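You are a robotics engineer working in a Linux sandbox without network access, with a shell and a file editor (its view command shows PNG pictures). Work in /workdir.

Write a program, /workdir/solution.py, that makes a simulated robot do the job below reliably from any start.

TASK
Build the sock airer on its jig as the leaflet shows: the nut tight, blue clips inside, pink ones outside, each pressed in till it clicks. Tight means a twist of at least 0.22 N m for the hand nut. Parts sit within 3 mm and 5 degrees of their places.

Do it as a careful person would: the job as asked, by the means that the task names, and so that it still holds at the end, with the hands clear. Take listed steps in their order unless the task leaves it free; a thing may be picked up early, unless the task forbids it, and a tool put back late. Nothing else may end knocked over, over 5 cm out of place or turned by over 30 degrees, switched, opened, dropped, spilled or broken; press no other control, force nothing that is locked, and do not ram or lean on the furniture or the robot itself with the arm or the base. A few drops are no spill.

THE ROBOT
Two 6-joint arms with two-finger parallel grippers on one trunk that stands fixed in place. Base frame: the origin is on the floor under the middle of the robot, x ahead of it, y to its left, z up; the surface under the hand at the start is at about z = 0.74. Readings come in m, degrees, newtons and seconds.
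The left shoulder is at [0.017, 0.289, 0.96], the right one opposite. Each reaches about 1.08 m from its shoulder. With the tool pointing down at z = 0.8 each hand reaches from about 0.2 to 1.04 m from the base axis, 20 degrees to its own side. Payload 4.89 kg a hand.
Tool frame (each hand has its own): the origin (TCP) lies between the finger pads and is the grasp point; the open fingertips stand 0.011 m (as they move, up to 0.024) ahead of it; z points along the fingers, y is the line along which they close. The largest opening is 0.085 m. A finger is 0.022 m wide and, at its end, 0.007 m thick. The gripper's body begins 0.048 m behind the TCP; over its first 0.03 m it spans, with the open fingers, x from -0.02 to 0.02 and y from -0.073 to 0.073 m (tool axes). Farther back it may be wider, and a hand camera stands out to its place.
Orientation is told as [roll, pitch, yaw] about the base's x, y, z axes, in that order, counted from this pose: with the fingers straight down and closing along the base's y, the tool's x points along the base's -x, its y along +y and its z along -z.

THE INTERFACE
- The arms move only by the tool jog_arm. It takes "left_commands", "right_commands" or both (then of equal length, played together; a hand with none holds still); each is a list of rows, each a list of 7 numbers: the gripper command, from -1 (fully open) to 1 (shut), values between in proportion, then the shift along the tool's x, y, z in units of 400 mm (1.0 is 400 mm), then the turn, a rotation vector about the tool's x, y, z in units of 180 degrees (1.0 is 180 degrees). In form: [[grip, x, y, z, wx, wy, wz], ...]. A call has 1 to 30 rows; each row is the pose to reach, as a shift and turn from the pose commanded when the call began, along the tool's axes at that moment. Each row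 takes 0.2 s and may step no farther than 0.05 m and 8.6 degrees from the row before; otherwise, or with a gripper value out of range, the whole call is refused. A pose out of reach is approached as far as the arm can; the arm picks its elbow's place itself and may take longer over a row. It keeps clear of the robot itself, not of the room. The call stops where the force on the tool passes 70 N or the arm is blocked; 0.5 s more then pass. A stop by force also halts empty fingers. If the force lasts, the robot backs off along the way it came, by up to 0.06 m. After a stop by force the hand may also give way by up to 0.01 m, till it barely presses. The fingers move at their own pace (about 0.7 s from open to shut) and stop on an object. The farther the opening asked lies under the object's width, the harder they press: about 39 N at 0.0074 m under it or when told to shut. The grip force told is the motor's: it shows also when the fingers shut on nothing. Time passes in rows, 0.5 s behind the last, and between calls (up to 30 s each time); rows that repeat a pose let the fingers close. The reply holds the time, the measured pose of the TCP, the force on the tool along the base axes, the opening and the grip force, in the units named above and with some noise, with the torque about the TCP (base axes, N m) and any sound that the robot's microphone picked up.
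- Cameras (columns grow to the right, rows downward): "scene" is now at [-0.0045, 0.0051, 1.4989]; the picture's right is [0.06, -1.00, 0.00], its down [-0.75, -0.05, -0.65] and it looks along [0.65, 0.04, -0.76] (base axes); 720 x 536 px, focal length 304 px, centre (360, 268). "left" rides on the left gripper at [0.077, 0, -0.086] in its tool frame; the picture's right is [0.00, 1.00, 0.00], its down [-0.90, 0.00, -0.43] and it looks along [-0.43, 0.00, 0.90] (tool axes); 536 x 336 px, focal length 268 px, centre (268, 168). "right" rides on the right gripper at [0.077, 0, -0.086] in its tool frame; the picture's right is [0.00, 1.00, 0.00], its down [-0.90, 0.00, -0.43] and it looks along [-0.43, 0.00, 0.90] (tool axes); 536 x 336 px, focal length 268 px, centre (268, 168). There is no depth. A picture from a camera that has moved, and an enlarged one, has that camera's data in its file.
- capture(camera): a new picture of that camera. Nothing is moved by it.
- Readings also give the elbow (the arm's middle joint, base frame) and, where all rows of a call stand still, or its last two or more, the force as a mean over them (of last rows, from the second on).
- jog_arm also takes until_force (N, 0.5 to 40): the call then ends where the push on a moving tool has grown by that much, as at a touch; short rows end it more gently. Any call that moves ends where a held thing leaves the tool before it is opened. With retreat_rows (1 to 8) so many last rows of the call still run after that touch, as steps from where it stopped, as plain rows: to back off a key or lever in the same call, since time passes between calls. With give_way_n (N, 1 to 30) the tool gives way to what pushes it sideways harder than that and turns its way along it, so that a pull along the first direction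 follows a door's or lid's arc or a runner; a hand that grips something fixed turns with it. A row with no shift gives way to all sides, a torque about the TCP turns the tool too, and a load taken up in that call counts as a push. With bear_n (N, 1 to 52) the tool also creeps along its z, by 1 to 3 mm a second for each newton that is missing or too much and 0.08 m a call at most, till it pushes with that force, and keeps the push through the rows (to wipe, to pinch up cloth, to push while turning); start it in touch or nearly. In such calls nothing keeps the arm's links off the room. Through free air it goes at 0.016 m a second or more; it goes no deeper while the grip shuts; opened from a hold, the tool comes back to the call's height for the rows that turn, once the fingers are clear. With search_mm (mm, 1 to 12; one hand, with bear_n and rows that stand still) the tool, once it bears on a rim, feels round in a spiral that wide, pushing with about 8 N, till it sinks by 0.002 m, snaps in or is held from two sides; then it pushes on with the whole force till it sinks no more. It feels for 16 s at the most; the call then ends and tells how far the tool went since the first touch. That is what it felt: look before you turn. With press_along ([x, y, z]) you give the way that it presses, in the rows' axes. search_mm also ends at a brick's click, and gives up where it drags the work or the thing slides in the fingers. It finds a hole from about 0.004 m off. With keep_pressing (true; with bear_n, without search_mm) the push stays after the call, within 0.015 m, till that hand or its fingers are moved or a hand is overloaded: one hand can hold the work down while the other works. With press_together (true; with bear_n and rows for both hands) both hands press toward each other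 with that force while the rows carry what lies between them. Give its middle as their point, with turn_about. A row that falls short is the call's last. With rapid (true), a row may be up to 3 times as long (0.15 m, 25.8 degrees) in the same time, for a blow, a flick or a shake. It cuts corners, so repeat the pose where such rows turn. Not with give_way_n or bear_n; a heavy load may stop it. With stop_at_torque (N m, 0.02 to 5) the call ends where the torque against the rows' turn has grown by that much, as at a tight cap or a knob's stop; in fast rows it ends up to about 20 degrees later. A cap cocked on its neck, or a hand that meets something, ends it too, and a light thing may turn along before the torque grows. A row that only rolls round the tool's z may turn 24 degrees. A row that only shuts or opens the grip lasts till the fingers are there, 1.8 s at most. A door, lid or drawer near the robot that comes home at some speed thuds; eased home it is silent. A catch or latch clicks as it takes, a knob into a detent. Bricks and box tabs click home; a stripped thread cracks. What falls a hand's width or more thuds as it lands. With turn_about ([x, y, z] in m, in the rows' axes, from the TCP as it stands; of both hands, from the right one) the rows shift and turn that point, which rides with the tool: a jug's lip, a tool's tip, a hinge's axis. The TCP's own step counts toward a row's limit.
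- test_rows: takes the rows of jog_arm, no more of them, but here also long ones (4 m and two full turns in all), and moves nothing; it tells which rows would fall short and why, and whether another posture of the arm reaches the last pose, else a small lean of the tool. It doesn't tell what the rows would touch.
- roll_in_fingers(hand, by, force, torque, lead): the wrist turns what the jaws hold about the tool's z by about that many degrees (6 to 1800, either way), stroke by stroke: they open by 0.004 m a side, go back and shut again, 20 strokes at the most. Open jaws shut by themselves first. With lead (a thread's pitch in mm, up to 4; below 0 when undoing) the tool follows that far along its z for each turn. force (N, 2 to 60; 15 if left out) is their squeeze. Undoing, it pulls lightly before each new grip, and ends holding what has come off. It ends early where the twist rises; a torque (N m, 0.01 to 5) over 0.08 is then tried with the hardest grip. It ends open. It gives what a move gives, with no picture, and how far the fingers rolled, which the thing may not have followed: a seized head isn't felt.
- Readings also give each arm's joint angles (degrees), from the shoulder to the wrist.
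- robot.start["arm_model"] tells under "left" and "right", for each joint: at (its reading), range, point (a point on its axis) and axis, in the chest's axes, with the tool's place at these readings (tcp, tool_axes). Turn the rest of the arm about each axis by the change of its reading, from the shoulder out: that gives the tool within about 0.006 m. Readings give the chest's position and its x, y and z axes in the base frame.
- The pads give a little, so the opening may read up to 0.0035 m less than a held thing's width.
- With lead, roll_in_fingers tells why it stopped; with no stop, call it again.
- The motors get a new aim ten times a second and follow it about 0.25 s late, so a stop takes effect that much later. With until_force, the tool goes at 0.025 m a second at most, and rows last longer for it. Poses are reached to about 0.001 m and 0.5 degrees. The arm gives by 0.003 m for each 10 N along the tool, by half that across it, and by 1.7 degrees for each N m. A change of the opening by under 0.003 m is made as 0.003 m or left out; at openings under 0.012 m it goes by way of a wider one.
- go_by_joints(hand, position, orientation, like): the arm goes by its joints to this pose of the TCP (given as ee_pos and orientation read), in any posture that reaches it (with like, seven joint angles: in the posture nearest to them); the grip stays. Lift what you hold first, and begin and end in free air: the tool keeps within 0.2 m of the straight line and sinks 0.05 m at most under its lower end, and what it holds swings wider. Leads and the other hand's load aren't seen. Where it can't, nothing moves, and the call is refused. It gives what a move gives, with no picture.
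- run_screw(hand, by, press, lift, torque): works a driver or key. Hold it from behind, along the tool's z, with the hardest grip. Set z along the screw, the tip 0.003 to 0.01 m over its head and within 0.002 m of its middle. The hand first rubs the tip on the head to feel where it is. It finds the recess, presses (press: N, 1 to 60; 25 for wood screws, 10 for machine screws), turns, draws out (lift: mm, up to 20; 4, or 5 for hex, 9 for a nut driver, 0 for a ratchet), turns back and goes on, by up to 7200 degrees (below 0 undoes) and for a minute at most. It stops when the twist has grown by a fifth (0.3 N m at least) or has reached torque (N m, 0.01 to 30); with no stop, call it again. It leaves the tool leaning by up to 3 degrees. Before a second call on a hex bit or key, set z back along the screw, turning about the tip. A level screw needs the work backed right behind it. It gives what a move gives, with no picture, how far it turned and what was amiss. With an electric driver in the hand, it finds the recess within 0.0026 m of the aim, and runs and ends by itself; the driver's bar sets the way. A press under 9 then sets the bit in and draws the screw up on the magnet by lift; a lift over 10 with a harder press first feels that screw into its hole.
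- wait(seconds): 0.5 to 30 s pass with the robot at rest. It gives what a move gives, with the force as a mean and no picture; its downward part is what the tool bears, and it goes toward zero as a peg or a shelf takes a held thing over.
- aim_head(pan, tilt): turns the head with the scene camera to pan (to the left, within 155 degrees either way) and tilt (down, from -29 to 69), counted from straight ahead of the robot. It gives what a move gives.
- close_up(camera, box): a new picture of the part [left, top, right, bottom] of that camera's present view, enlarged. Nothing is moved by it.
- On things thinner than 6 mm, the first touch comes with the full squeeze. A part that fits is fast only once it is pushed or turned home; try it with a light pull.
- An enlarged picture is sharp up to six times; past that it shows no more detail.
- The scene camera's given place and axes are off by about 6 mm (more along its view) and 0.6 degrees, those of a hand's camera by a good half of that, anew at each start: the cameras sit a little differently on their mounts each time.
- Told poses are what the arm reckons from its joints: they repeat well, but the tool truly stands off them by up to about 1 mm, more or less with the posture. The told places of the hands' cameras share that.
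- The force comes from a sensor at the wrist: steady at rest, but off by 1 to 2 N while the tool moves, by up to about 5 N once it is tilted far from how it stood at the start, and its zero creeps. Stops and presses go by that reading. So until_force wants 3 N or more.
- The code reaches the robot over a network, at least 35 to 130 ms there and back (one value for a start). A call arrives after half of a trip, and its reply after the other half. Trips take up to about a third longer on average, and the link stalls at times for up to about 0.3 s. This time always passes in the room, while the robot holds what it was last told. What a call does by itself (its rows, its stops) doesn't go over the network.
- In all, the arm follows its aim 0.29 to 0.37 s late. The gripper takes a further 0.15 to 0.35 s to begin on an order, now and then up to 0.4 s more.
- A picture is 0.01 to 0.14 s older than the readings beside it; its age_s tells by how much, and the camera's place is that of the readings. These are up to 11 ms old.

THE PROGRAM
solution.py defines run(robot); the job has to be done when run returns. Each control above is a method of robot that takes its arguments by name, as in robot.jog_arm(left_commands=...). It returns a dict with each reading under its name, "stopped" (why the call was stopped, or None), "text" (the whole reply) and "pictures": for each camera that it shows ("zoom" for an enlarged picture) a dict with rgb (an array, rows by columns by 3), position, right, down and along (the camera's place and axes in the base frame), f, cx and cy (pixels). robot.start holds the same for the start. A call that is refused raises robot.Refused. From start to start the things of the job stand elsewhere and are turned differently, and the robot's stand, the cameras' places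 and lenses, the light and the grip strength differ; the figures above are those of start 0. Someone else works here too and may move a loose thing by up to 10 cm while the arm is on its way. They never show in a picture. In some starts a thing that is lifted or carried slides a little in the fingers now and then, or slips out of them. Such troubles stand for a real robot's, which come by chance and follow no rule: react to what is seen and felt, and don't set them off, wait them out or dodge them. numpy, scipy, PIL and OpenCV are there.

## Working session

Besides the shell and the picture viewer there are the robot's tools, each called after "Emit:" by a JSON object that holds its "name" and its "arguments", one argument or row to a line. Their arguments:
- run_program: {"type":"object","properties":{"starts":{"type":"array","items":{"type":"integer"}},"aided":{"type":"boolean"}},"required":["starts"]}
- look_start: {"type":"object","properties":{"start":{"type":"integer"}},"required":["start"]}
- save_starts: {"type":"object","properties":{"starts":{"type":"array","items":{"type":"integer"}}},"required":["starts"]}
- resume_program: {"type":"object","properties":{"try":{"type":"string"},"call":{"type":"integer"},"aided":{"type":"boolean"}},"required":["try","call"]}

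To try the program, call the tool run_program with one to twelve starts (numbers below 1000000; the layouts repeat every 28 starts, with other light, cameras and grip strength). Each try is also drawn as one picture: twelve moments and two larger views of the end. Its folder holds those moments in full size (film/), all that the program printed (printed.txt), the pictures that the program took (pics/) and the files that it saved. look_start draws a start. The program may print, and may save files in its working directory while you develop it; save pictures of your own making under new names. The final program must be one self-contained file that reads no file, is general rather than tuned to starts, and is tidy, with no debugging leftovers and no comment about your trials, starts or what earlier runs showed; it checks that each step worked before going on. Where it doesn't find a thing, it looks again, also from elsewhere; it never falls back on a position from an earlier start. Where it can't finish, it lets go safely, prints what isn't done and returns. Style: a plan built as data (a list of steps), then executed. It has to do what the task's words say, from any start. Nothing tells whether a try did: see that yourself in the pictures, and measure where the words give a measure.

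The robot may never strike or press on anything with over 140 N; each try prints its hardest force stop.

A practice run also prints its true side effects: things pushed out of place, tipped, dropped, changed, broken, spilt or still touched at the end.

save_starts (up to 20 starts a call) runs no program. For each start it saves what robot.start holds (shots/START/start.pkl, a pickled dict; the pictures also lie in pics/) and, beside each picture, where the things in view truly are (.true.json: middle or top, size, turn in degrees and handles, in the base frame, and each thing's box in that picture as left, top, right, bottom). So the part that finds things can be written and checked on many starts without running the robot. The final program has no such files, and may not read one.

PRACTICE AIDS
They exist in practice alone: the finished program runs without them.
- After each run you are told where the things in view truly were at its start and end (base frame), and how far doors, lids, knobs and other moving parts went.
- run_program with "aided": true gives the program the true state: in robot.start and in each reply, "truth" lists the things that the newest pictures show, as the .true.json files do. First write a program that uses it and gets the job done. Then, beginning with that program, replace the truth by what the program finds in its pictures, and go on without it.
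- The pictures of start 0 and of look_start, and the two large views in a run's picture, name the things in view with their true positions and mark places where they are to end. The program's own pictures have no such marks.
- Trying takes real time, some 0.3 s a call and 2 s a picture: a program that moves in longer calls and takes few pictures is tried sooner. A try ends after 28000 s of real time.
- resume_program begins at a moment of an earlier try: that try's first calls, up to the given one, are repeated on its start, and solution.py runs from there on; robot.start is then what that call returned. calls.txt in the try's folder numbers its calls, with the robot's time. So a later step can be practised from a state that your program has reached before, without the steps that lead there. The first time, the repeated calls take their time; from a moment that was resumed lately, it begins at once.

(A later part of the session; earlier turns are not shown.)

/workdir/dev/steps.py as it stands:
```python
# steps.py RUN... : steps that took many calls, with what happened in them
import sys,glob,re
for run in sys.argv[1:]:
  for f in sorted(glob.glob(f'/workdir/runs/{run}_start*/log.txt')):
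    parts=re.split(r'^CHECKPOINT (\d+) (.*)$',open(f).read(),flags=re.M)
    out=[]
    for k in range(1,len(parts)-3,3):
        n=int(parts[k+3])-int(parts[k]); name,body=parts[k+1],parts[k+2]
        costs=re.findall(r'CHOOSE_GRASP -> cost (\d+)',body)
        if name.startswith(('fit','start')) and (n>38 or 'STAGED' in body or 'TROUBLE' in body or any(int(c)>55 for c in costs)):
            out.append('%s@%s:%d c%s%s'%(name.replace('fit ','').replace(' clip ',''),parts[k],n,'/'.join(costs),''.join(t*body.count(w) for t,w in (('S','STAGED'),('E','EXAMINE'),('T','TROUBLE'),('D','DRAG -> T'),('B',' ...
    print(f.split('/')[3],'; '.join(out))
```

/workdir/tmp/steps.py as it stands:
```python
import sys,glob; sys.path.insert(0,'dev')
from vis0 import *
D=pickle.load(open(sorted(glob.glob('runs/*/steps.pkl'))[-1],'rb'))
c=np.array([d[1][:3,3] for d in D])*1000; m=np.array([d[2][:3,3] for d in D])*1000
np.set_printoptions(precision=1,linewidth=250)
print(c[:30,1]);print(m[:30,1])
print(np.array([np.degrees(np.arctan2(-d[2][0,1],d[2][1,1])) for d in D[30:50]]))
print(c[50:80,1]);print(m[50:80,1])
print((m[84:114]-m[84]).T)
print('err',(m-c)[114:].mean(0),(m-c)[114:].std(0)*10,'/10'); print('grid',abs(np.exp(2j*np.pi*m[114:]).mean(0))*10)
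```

Emit:
{"name": "run_program", "arguments": {
  "starts": [97,104,89,88,105,108,85,99],
  "aided": true
}}

```text
start 97: the program ran to its end; ended at 1026 s after 422 calls; force stops 0; side effects: none; picture: runs/039_start97/film.png
truly, at the start (base frame, m): airer arm middle [0.523, 0.227, 0.747], turned 114.0 degrees; airer arm middle [0.665, 0.302, 0.747], turned 6.0 degrees; airer arm middle [0.697, 0.405, 0.747], turned 147.0 degrees; airer arm middle [0.804, 0.347, 0.747], turned -71.0 degrees; airer arm middle [0.752, 0.489, 0.747], turned 3.0 degrees; airer arm middle [0.488, 0.521, 0.747], turned 9.0 degrees; sock clip middle [0.652, -0.271, 0.778], turned -33.0 degrees; sock clip middle [0.608, -0.243, 0.778], turned -33.0 degrees; sock clip middle [0.59, -0.176, 0.778], turned -33.0 degrees; sock clip middle [0.677, -0.232, 0.778], turned -33.0 degrees; sock clip middle [0.639, -0.099, 0.779], turned -33.0 degrees; sock clip middle [0.614, -0.137, 0.778], turned -33.0 degrees; sock clip middle [0.683, -0.126, 0.778], turned -33.0 degrees; sock clip middle [0.633, -0.204, 0.778], turned -33.0 degrees; sock clip middle [0.702, -0.193, 0.778], turned -33.0 degrees; sock clip middle [0.658, -0.165, 0.778], turned -33.0 degrees
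truly, at the end (base frame, m): airer arm middle [0.675, 0.131, 0.825], turned 91.0 degrees; airer arm middle [0.746, 0.092, 0.825], turned 31.0 degrees; airer arm middle [0.605, 0.09, 0.825], turned 151.0 degrees; airer arm middle [0.606, 0.008, 0.825], turned -148.0 degrees; airer arm middle [0.677, -0.031, 0.825], turned -88.0 degrees; airer arm middle [0.746, 0.011, 0.825], turned -29.0 degrees; sock clip middle [0.677, -0.028, 0.854], turned -88.0 degrees; sock clip middle [0.609, 0.01, 0.854], turned 32.0 degrees; sock clip middle [0.675, 0.128, 0.854], turned -89.0 degrees; sock clip middle [0.608, 0.089, 0.854], turned -29.0 degrees; sock clip middle [0.664, -0.115, 0.778], turned -26.0 degrees; sock clip middle [0.743, 0.09, 0.854], turned 31.0 degrees; sock clip middle [0.709, -0.142, 0.778], turned -32.0 degrees; sock clip middle [0.66, -0.22, 0.778], turned -32.0 degrees; sock clip middle [0.728, -0.209, 0.778], turned -32.0 degrees; sock clip middle [0.684, -0.181, 0.778], turned -32.0 degrees
fit arm 4: stopped in row 13 (left hand): the held thing left the tool; the commanded pose is now the measured one
fit arm 4: stopped in row 8 (left hand): the held thing left the tool; the commanded pose is now the measured one
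fit arm 6: stopped in row 5 (left hand): the held thing left the tool; the commanded pose is now the measured one
fit blue clip 6: no hand can take the blue clip to its place
fit blue clip 6: no hand can take the blue clip to its place
fit blue clip 6: no hand can take the blue clip to its place
fit blue clip 6: no hand can take the blue clip to its place
fit blue clip 6: no hand can take the blue clip to its place
fit blue clip 6: no hand can take the blue clip to its place
fit blue clip 6: no hand can take the blue clip to its place
fit blue clip 6: no hand can take the blue clip to its place
Not done: fit blue clip 6, fit pink clip 1, fit pink clip 2, fit pink clip 3, fit pink clip 4, fit pink clip 5, fit pink clip 6, straighten the arms, check the clips

start 104: the program ran to its end; ended at 1720 s after 642 calls; force stops 0; side effects: none; picture: runs/039_start104/film.png
truly, at the start (base frame, m): airer arm middle [0.472, 0.208, 0.747], turned -81.0 degrees; airer arm middle [0.618, 0.28, 0.747], turned -33.0 degrees; airer arm middle [0.772, 0.344, 0.747], turned 1.0 degrees; airer arm middle [0.766, 0.445, 0.747], turned 84.0 degrees; airer arm middle [0.708, 0.608, 0.747], turned -4.0 degrees; airer arm middle [0.574, 0.497, 0.747], turned -14.0 degrees; sock clip middle [0.833, -0.189, 0.778], turned -16.0 degrees; sock clip middle [0.783, -0.174, 0.778], turned -16.0 degrees; sock clip middle [0.746, -0.116, 0.778], turned -16.0 degrees; sock clip middle [0.846, -0.144, 0.778], turned -16.0 degrees; sock clip middle [0.771, -0.027, 0.778], turned -16.0 degrees; sock clip middle [0.758, -0.072, 0.778], turned -16.0 degrees; sock clip middle [0.821, -0.042, 0.778], turned -16.0 degrees; sock clip middle [0.796, -0.13, 0.778], turned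 -16.0 degrees; sock clip middle [0.858, -0.1, 0.778], turned -16.0 degrees; sock clip middle [0.808, -0.086, 0.778], turned -16.0 degrees
truly, at the end (base frame, m): airer arm middle [0.604, 0.139, 0.825], turned 151.0 degrees; airer arm middle [0.744, 0.142, 0.825], turned 32.0 degrees; airer arm middle [0.674, 0.181, 0.825], turned 91.0 degrees; airer arm middle [0.605, 0.057, 0.825], turned -148.0 degrees; airer arm middle [0.745, 0.061, 0.825], turned -28.0 degrees; airer arm middle [0.677, 0.019, 0.825], turned -88.0 degrees; sock clip middle [0.677, 0.022, 0.854], turned -88.0 degrees; sock clip middle [0.607, 0.138, 0.854], turned -28.0 degrees; sock clip middle [0.674, 0.178, 0.854], turned 91.0 degrees; sock clip middle [0.608, 0.059, 0.854], turned 32.0 degrees; sock clip middle [0.743, 0.062, 0.854], turned -28.0 degrees; sock clip middle [0.742, 0.14, 0.854], turned 32.0 degrees; sock clip middle [0.56, 0.164, 0.854], turned -29.0 degrees; sock clip middle [0.679, -0.032, 0.854], turned -88.0 degrees; sock clip middle [0.674, 0.232, 0.854], turned 91.0 degrees; sock clip middle [0.788, 0.169, 0.854], turned 32.0 degrees
fit arm 6: the green arm did not come up
fit blue clip 3: practice drop
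fit pink clip 1: practice drop
fit pink clip 4: stopped in row 5 (right hand): the held thing left the tool; the commanded pose is now the measured one
fit pink clip 4: stopped in row 8 (right hand): the held thing left the tool; the commanded pose is now the measured one
fit pink clip 6: no hand can take the pink clip to its place
fit pink clip 6: no hand can take the pink clip to its place
fit pink clip 6: no hand can take the pink clip to its place
fit pink clip 6: no hand can take the pink clip to its place
fit pink clip 6: no hand can take the pink clip to its place
fit pink clip 6: no hand can take the pink clip to its place
fit pink clip 6: no hand can take the pink clip to its place
fit pink clip 6: no hand can take the pink clip to its place
Not done: fit pink clip 6, straighten the arms, check the clips

start 89: the program ran to its end; ended at 1596 s after 830 calls; force stops 0; side effects: none; picture: runs/039_start89/film.png
truly, at the start (base frame, m): airer arm middle [0.829, 0.167, 0.747], turned -4.0 degrees; airer arm middle [0.847, 0.313, 0.747], turned -80.0 degrees; airer arm middle [0.779, 0.274, 0.747], turned -87.0 degrees; airer arm middle [0.587, 0.338, 0.747], turned 18.0 degrees; airer arm middle [0.651, 0.202, 0.747], turned -144.0 degrees; airer arm middle [0.688, 0.443, 0.747], turned -67.0 degrees; sock clip middle [0.694, -0.308, 0.778], turned -37.0 degrees; sock clip middle [0.653, -0.277, 0.778], turned -37.0 degrees; sock clip middle [0.638, -0.209, 0.778], turned -37.0 degrees; sock clip middle [0.722, -0.271, 0.778], turned -37.0 degrees; sock clip middle [0.693, -0.135, 0.778], turned -37.0 degrees; sock clip middle [0.666, -0.172, 0.778], turned -37.0 degrees; sock clip middle [0.735, -0.166, 0.778], turned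 -37.0 degrees; sock clip middle [0.68, -0.24, 0.778], turned -37.0 degrees; sock clip middle [0.749, -0.234, 0.778], turned -37.0 degrees; sock clip middle [0.708, -0.203, 0.778], turned -37.0 degrees
truly, at the end (base frame, m): airer arm middle [0.846, -0.04, 0.825], turned -29.0 degrees; airer arm middle [0.704, 0.039, 0.825], turned 152.0 degrees; airer arm middle [0.845, 0.042, 0.825], turned 32.0 degrees; airer arm middle [0.706, -0.042, 0.825], turned -148.0 degrees; airer arm middle [0.774, 0.081, 0.825], turned 91.0 degrees; airer arm middle [0.776, -0.081, 0.825], turned -89.0 degrees; sock clip middle [0.776, -0.078, 0.854], turned -89.0 degrees; sock clip middle [0.709, -0.04, 0.854], turned 32.0 degrees; sock clip middle [0.774, 0.078, 0.854], turned -88.0 degrees; sock clip middle [0.707, 0.038, 0.854], turned 152.0 degrees; sock clip middle [0.717, -0.152, 0.778], turned -35.0 degrees; sock clip middle [0.842, 0.041, 0.854], turned -148.0 degrees; sock clip middle [0.759, -0.182, 0.778], turned -35.0 degrees; sock clip middle [0.705, -0.257, 0.778], turned -36.0 degrees; sock clip middle [0.774, -0.249, 0.778], turned -36.0 degrees; sock clip middle [0.732, -0.219, 0.778], turned -36.0 degrees
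fit blue clip 1: practice drop
fit blue clip 3: practice drop
fit blue clip 3: the blue clip stops 7 mm over its seat
fit blue clip 6: no hand can take the blue clip to its place
fit blue clip 6: no hand can take the blue clip to its place
fit blue clip 6: no hand can take the blue clip to its place
fit blue clip 6: no hand can take the blue clip to its place
fit blue clip 6: no hand can take the blue clip to its place
fit blue clip 6: no hand can take the blue clip to its place
fit blue clip 6: no hand can take the blue clip to its place
fit blue clip 6: no hand can take the blue clip to its place
Not done: fit blue clip 6, fit pink clip 1, fit pink clip 2, fit pink clip 3, fit pink clip 4, fit pink clip 5, fit pink clip 6, straighten the arms, check the clips

start 88: the program ran to its end; ended at 2874 s after 1368 calls; force stops 0; side effects: none; picture: runs/039_start88/film.png
truly, at the start (base frame, m): airer arm middle [0.537, 0.1, 0.747], turned 4.0 degrees; airer arm middle [0.677, 0.156, 0.747], turned 14.0 degrees; airer arm middle [0.596, 0.277, 0.747], turned -1.0 degrees; airer arm middle [0.71, 0.227, 0.747], turned 13.0 degrees; airer arm middle [0.45, 0.029, 0.747], turned -23.0 degrees; airer arm middle [0.712, 0.368, 0.747], turned -51.0 degrees; sock clip middle [0.788, -0.36, 0.778], turned 34.0 degrees; sock clip middle [0.746, -0.389, 0.778], turned 34.0 degrees; sock clip middle [0.677, -0.381, 0.778], turned 34.0 degrees; sock clip middle [0.762, -0.322, 0.778], turned 34.0 degrees; sock clip middle [0.625, -0.305, 0.778], turned 34.0 degrees; sock clip middle [0.651, -0.343, 0.778], turned 34.0 degrees; sock clip middle [0.668, -0.276, 0.778], turned 34.0 degrees; sock clip middle [0.72, -0.351, 0.778], turned 34.0 degrees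; sock clip middle [0.736, -0.284, 0.778], turned 34.0 degrees; sock clip middle [0.694, -0.313, 0.778], turned 34.0 degrees
truly, at the end (base frame, m): airer arm middle [0.624, -0.018, 0.825], turned 91.0 degrees; airer arm middle [0.694, -0.057, 0.825], turned 32.0 degrees; airer arm middle [0.622, -0.18, 0.825], turned -93.0 degrees; airer arm middle [0.555, -0.14, 0.825], turned -150.0 degrees; airer arm middle [0.554, -0.06, 0.825], turned 152.0 degrees; airer arm middle [0.695, -0.139, 0.825], turned -29.0 degrees; sock clip middle [0.665, -0.221, 0.752], turned -165.0 degrees; sock clip middle [0.558, -0.139, 0.854], turned 30.0 degrees; sock clip middle [0.556, -0.062, 0.854], turned 152.0 degrees; sock clip middle [0.692, -0.059, 0.854], turned 32.0 degrees; sock clip middle [0.534, -0.097, 0.746], turned 113.0 degrees; sock clip middle [0.624, -0.021, 0.854], turned 92.0 degrees; sock clip middle [0.666, -0.276, 0.778], turned 37.0 degrees; sock clip middle [0.719, -0.351, 0.778], turned 36.0 degrees; sock clip middle [0.735, -0.283, 0.778], turned 36.0 degrees; sock clip middle [0.693, -0.314, 0.778], turned 36.0 degrees
fit blue clip 1: practice drop
fit blue clip 1: stopped in row 10 (right hand): the held thing left the tool; the commanded pose is now the measured one
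fit blue clip 5: practice drop
fit blue clip 5: the blue clip stops 10 mm over its seat
fit blue clip 5: stopped in row 16 (left hand): the held thing left the tool; the commanded pose is now the measured one
fit blue clip 5: no hand can take the blue clip to its place
fit blue clip 5: no hand can take the blue clip to its place
fit blue clip 5: no hand can take the blue clip to its place
fit blue clip 5: no hand can take the blue clip to its place
fit blue clip 5: no hand can take the blue clip to its place
Not done: fit blue clip 5, fit blue clip 6, fit pink clip 1, fit pink clip 2, fit pink clip 3, fit pink clip 4, fit pink clip 5, fit pink clip 6, straighten the arms, check the clips

start 105: the program ran to its end; ended at 1927 s after 936 calls; force stops 0; side effects: none; picture: runs/039_start105/film.png
truly, at the start (base frame, m): airer arm middle [0.959, 0.124, 0.747], turned -45.0 degrees; airer arm middle [0.642, 0.331, 0.747], turned -42.0 degrees; airer arm middle [0.748, 0.535, 0.747], turned 102.0 degrees; airer arm middle [0.593, 0.518, 0.747], turned -32.0 degrees; airer arm middle [0.714, 0.432, 0.747], turned 12.0 degrees; airer arm middle [0.81, 0.382, 0.747], turned 88.0 degrees; sock clip middle [0.905, -0.231, 0.778], turned 7.0 degrees; sock clip middle [0.853, -0.237, 0.778], turned 7.0 degrees; sock clip middle [0.796, -0.198, 0.778], turned 7.0 degrees; sock clip middle [0.899, -0.186, 0.778], turned 7.0 degrees; sock clip middle [0.785, -0.107, 0.778], turned 7.0 degrees; sock clip middle [0.79, -0.152, 0.778], turned 7.0 degrees; sock clip middle [0.837, -0.1, 0.778], turned 7.0 degrees; sock clip middle [0.848, -0.192, 0.778], turned 7.0 degrees; sock clip middle [0.894, -0.14, 0.778], turned 7.0 degrees; sock clip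 middle [0.842, -0.146, 0.778], turned 7.0 degrees
truly, at the end (base frame, m): airer arm middle [0.795, 0.009, 0.825], turned -30.0 degrees; airer arm middle [0.725, 0.131, 0.825], turned 91.0 degrees; airer arm middle [0.725, -0.031, 0.825], turned -90.0 degrees; airer arm middle [0.656, 0.009, 0.825], turned -149.0 degrees; airer arm middle [0.655, 0.091, 0.825], turned 150.0 degrees; airer arm middle [0.796, 0.091, 0.825], turned 30.0 degrees; sock clip middle [0.725, -0.028, 0.854], turned 90.0 degrees; sock clip middle [0.659, 0.011, 0.854], turned 31.0 degrees; sock clip middle [0.793, 0.089, 0.854], turned -149.0 degrees; sock clip middle [0.657, 0.089, 0.854], turned -30.0 degrees; sock clip middle [0.793, 0.011, 0.854], turned -30.0 degrees; sock clip middle [0.725, 0.128, 0.854], turned 91.0 degrees; sock clip middle [0.84, 0.116, 0.854], turned -150.0 degrees; sock clip middle [0.612, -0.017, 0.854], turned -149.0 degrees; sock clip middle [0.725, -0.082, 0.854], turned 90.0 degrees; sock clip middle [0.724, 0.182, 0.854], turned 91.0 degrees
fit arm 1: stopped in row 7 (left hand): the held thing left the tool; the commanded pose is now the measured one
fit arm 3: stopped in row 18 (left hand): the held thing left the tool; the commanded pose is now the measured one
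fit arm 3: stopped in row 5 (left hand): the held thing left the tool; the commanded pose is now the measured one
fit blue clip 1: practice drop
fit pink clip 1: practice drop
fit pink clip 1: stopped in row 8 (left hand): the held thing left the tool; the commanded pose is now the measured one
fit pink clip 1: a pose is out of the right hand's reach
fit pink clip 4: stopped in row 7 (right hand): the held thing left the tool; the commanded pose is now the measured one
The airer is built.

start 108: the program ran to its end; ended at 1461 s after 665 calls; force stops 0; side effects: none; picture: runs/039_start108/film.png
truly, at the start (base frame, m): airer arm middle [0.457, 0.162, 0.747], turned -69.0 degrees; airer arm middle [0.712, 0.244, 0.747], turned -43.0 degrees; airer arm middle [0.478, 0.308, 0.747], turned 14.0 degrees; airer arm middle [0.667, 0.354, 0.747], turned -30.0 degrees; airer arm middle [0.625, 0.486, 0.747], turned -138.0 degrees; airer arm middle [0.743, 0.485, 0.747], turned 112.0 degrees; sock clip middle [0.858, -0.205, 0.778], turned 27.0 degrees; sock clip middle [0.812, -0.229, 0.778], turned 27.0 degrees; sock clip middle [0.744, -0.212, 0.778], turned 27.0 degrees; sock clip middle [0.837, -0.164, 0.778], turned 27.0 degrees; sock clip middle [0.702, -0.13, 0.778], turned 27.0 degrees; sock clip middle [0.723, -0.171, 0.778], turned 27.0 degrees; sock clip middle [0.749, -0.106, 0.778], turned 27.0 degrees; sock clip middle [0.791, -0.188, 0.778], turned 27.0 degrees; sock clip middle [0.816, -0.123, 0.778], turned 27.0 degrees; sock clip middle [0.77, -0.147, 0.778], turned 27.0 degrees
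truly, at the end (base frame, m): airer arm middle [0.746, 0.09, 0.825], turned 30.0 degrees; airer arm middle [0.745, 0.009, 0.825], turned -30.0 degrees; airer arm middle [0.676, 0.131, 0.825], turned 90.0 degrees; airer arm middle [0.605, 0.01, 0.825], turned -150.0 degrees; airer arm middle [0.606, 0.091, 0.825], turned 150.0 degrees; airer arm middle [0.675, -0.031, 0.825], turned -90.0 degrees; sock clip middle [0.675, -0.028, 0.854], turned 90.0 degrees; sock clip middle [0.607, 0.011, 0.854], turned 30.0 degrees; sock clip middle [0.608, 0.09, 0.854], turned -30.0 degrees; sock clip middle [0.676, 0.128, 0.854], turned 90.0 degrees; sock clip middle [0.743, 0.011, 0.854], turned -29.0 degrees; sock clip middle [0.743, 0.088, 0.854], turned 30.0 degrees; sock clip middle [0.561, -0.016, 0.854], turned 30.0 degrees; sock clip middle [0.676, 0.182, 0.854], turned 91.0 degrees; sock clip middle [0.79, -0.016, 0.854], turned -29.0 degrees; sock clip middle [0.79, 0.116, 0.854], turned 30.0 degrees
fit pink clip 1: practice drop
fit pink clip 6: practice drop
The airer is built.

start 85: the program ran to its end; ended at 1427 s after 618 calls; force stops 0; side effects: none; picture: runs/039_start85/film.png
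truly, at the start (base frame, m): airer arm middle [0.713, 0.253, 0.747], turned -177.0 degrees; airer arm middle [0.62, 0.573, 0.747], turned 51.0 degrees; airer arm middle [0.655, 0.446, 0.747], turned 171.0 degrees; airer arm middle [0.741, 0.387, 0.747], turned -4.0 degrees; airer arm middle [0.519, 0.311, 0.747], turned 78.0 degrees; airer arm middle [0.775, 0.496, 0.747], turned -74.0 degrees; sock clip middle [0.838, -0.237, 0.778], turned 19.0 degrees; sock clip middle [0.789, -0.254, 0.778], turned 19.0 degrees; sock clip middle [0.725, -0.228, 0.778], turned 19.0 degrees; sock clip middle [0.823, -0.194, 0.778], turned 19.0 degrees; sock clip middle [0.695, -0.141, 0.778], turned 19.0 degrees; sock clip middle [0.71, -0.185, 0.778], turned 19.0 degrees; sock clip middle [0.744, -0.124, 0.778], turned 19.0 degrees; sock clip middle [0.774, -0.211, 0.778], turned 19.0 degrees; sock clip middle [0.808, -0.15, 0.778], turned 19.0 degrees; sock clip middle [0.759, -0.168, 0.778], turned 19.0 degrees
truly, at the end (base frame, m): airer arm middle [0.795, 0.009, 0.825], turned -30.0 degrees; airer arm middle [0.725, -0.031, 0.825], turned -90.0 degrees; airer arm middle [0.656, 0.091, 0.825], turned 150.0 degrees; airer arm middle [0.796, 0.09, 0.825], turned 30.0 degrees; airer arm middle [0.726, 0.131, 0.825], turned 90.0 degrees; airer arm middle [0.655, 0.01, 0.825], turned -150.0 degrees; sock clip middle [0.793, 0.01, 0.854], turned -30.0 degrees; sock clip middle [0.725, -0.028, 0.854], turned 90.0 degrees; sock clip middle [0.658, 0.089, 0.854], turned -31.0 degrees; sock clip middle [0.657, 0.012, 0.854], turned 30.0 degrees; sock clip middle [0.793, 0.088, 0.854], turned 30.0 degrees; sock clip middle [0.726, 0.128, 0.854], turned 90.0 degrees; sock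 clip middle [0.725, -0.082, 0.854], turned 90.0 degrees; sock clip middle [0.612, 0.116, 0.854], turned -31.0 degrees; sock clip middle [0.84, 0.115, 0.854], turned 29.0 degrees; sock clip middle [0.726, 0.182, 0.854], turned 90.0 degrees
fit blue clip 4: practice drop
fit pink clip 3: practice drop
The airer is built.

start 99: the program ran to its end; ended at 1349 s after 596 calls; force stops 0; side effects: none; picture: runs/039_start99/film.png
truly, at the start (base frame, m): airer arm middle [0.691, 0.172, 0.747], turned -174.0 degrees; airer arm middle [0.523, 0.421, 0.747], turned -153.0 degrees; airer arm middle [0.653, 0.243, 0.747], turned 26.0 degrees; airer arm middle [0.615, 0.31, 0.747], turned 2.0 degrees; airer arm middle [0.759, 0.345, 0.747], turned 7.0 degrees; airer arm middle [0.74, 0.464, 0.747], turned -133.0 degrees; sock clip middle [0.662, -0.361, 0.778], turned -28.0 degrees; sock clip middle [0.616, -0.336, 0.778], turned -28.0 degrees; sock clip middle [0.593, -0.271, 0.778], turned -28.0 degrees; sock clip middle [0.684, -0.321, 0.778], turned -28.0 degrees; sock clip middle [0.636, -0.19, 0.778], turned -28.0 degrees; sock clip middle [0.615, -0.231, 0.778], turned -28.0 degrees; sock clip middle [0.682, -0.215, 0.778], turned -28.0 degrees; sock clip middle [0.638, -0.296, 0.778], turned -28.0 degrees; sock clip middle [0.706, -0.28, 0.778], turned -28.0 degrees; sock clip middle [0.66, -0.256, 0.778], turned -28.0 degrees
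truly, at the end (base frame, m): airer arm middle [0.676, -0.081, 0.825], turned -89.0 degrees; airer arm middle [0.604, 0.04, 0.825], turned 151.0 degrees; airer arm middle [0.746, -0.04, 0.825], turned -29.0 degrees; airer arm middle [0.745, 0.041, 0.825], turned 30.0 degrees; airer arm middle [0.675, 0.081, 0.825], turned 90.0 degrees; airer arm middle [0.605, -0.042, 0.825], turned -149.0 degrees; sock clip middle [0.676, -0.078, 0.854], turned -89.0 degrees; sock clip middle [0.608, -0.04, 0.854], turned 31.0 degrees; sock clip middle [0.675, 0.078, 0.854], turned -89.0 degrees; sock clip middle [0.607, 0.038, 0.854], turned -29.0 degrees; sock clip middle [0.743, -0.038, 0.854], turned -28.0 degrees; sock clip middle [0.743, 0.04, 0.854], turned 31.0 degrees; sock clip middle [0.79, -0.064, 0.854], turned -29.0 degrees; sock clip middle [0.56, 0.065, 0.854], turned -29.0 degrees; sock clip middle [0.676, -0.132, 0.854], turned -89.0 degrees; sock clip middle [0.675, 0.132, 0.854], turned -90.0 degrees
fit arm 6: stopped in row 20 (left hand): the held thing left the tool; the commanded pose is now the measured one
fit blue clip 1: practice drop
fit blue clip 6: practice drop
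fit pink clip 2: stopped in row 9 (right hand): the held thing left the tool; the commanded pose is now the measured one
fit pink clip 3: stopped in row 12 (right hand): the held thing left the tool; the commanded pose is now the measured one
The airer is built.
```

```bash
cd /workdir && wc -l src/*.py && python dev/steps.py 039
```

```text
  273 src/10_geometry.py
  258 src/20_vision.py
  215 src/30_hand.py
  246 src/40_bench.py
  221 src/50_parts.py
  475 src/60_handling.py
  192 src/70_steps.py
   54 src/80_plan.py
 1934 total
039_start104 arm 6@136:9 c6T; blue3@249:13 c7T; blue3@262:55 c82/88SSEl; pink1@383:46 c7/14/19EET; pink4@513:10 c9T; pink4@523:23 c13ET; pink4@546:60 c51SEll; pink6@624:2 cT; pink6@626:2 cT; pink6@628:2 cT; pink6@630:2 cT; pink6@632:2 cT; pink6@634:2 cT; pink6@636:2 cT
039_start105 arm 1@64:9 c5T; arm 3@115:9 c5T; arm 3@124:38 c50/90SSET; blue1@275:13 c16T; blue1@288:52 c101SEll; blue6@406:42 c43/3Slll; pink1@448:12 c21T; pink1@460:72 c122/127/18SSEETll; pink1@532:77 c75/77SSEETl; pink4@654:13 c4T; pink4@667:59 c71/92SSEl
039_start108 pink1@313:13 c3T; pink1@326:54 c53/89SSEl; pink5@427:37 c42/1Slll; pink6@464:28 c41/1STl; pink6@492:45 c107/1SEll
039_start85 arm 6@136:22 c57l; start the nut@158:31 c66/1Sl; blue4@265:13 c4T; blue4@278:90 c17/88SSEll; pink3@428:13 c5T; pink3@441:41 c90SEl; pink5@497:39 c40/1Slll; pink6@536:30 c44/7Sll
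039_start88 blue1@201:12 c4T; blue1@213:66 c102/2SEEETl; blue5@358:11 c4T; blue5@369:419 c96/96SSEEEETTDDllllll; blue5@788:24 c51SET; blue5@812:114 cEEEET; blue5@926:109 cEEEET; blue5@1035:109 cEEEET; blue5@1144:113 cEEEET
039_start89 arm 6@138:31 c98/11Sl; start the nut@169:30 c85/1Sl; blue1@226:13 c13T; blue1@239:49 c103SEl; blue3@304:12 c4T; blue3@316:390 c80SETTllllll; blue3@706:44 c90SEl; blue6@791:23 c83SETB; blue6@814:2 cT; blue6@816:2 cT; blue6@818:2 cT; blue6@820:2 cT; blue6@822:2 cT; blue6@824:2 cT
039_start97 arm 4@111:8 c4T; arm 4@119:39 c50/86SSET; arm 6@199:10 c6T; start the nut@237:35 c51/1Sl; blue6@383:23 cETB; blue6@406:2 cT; blue6@408:2 cT; blue6@410:2 cT; blue6@412:2 cT; blue6@414:2 cT; blue6@416:2 cT
039_start99 arm 6@152:13 c84ST; start the nut@192:34 c52/1Sl; blue1@254:12 c4T; blue6@368:12 c4T; pink2@425:10 c8T; pink3@462:10 c5T; pink3@472:41 c113SEl
```

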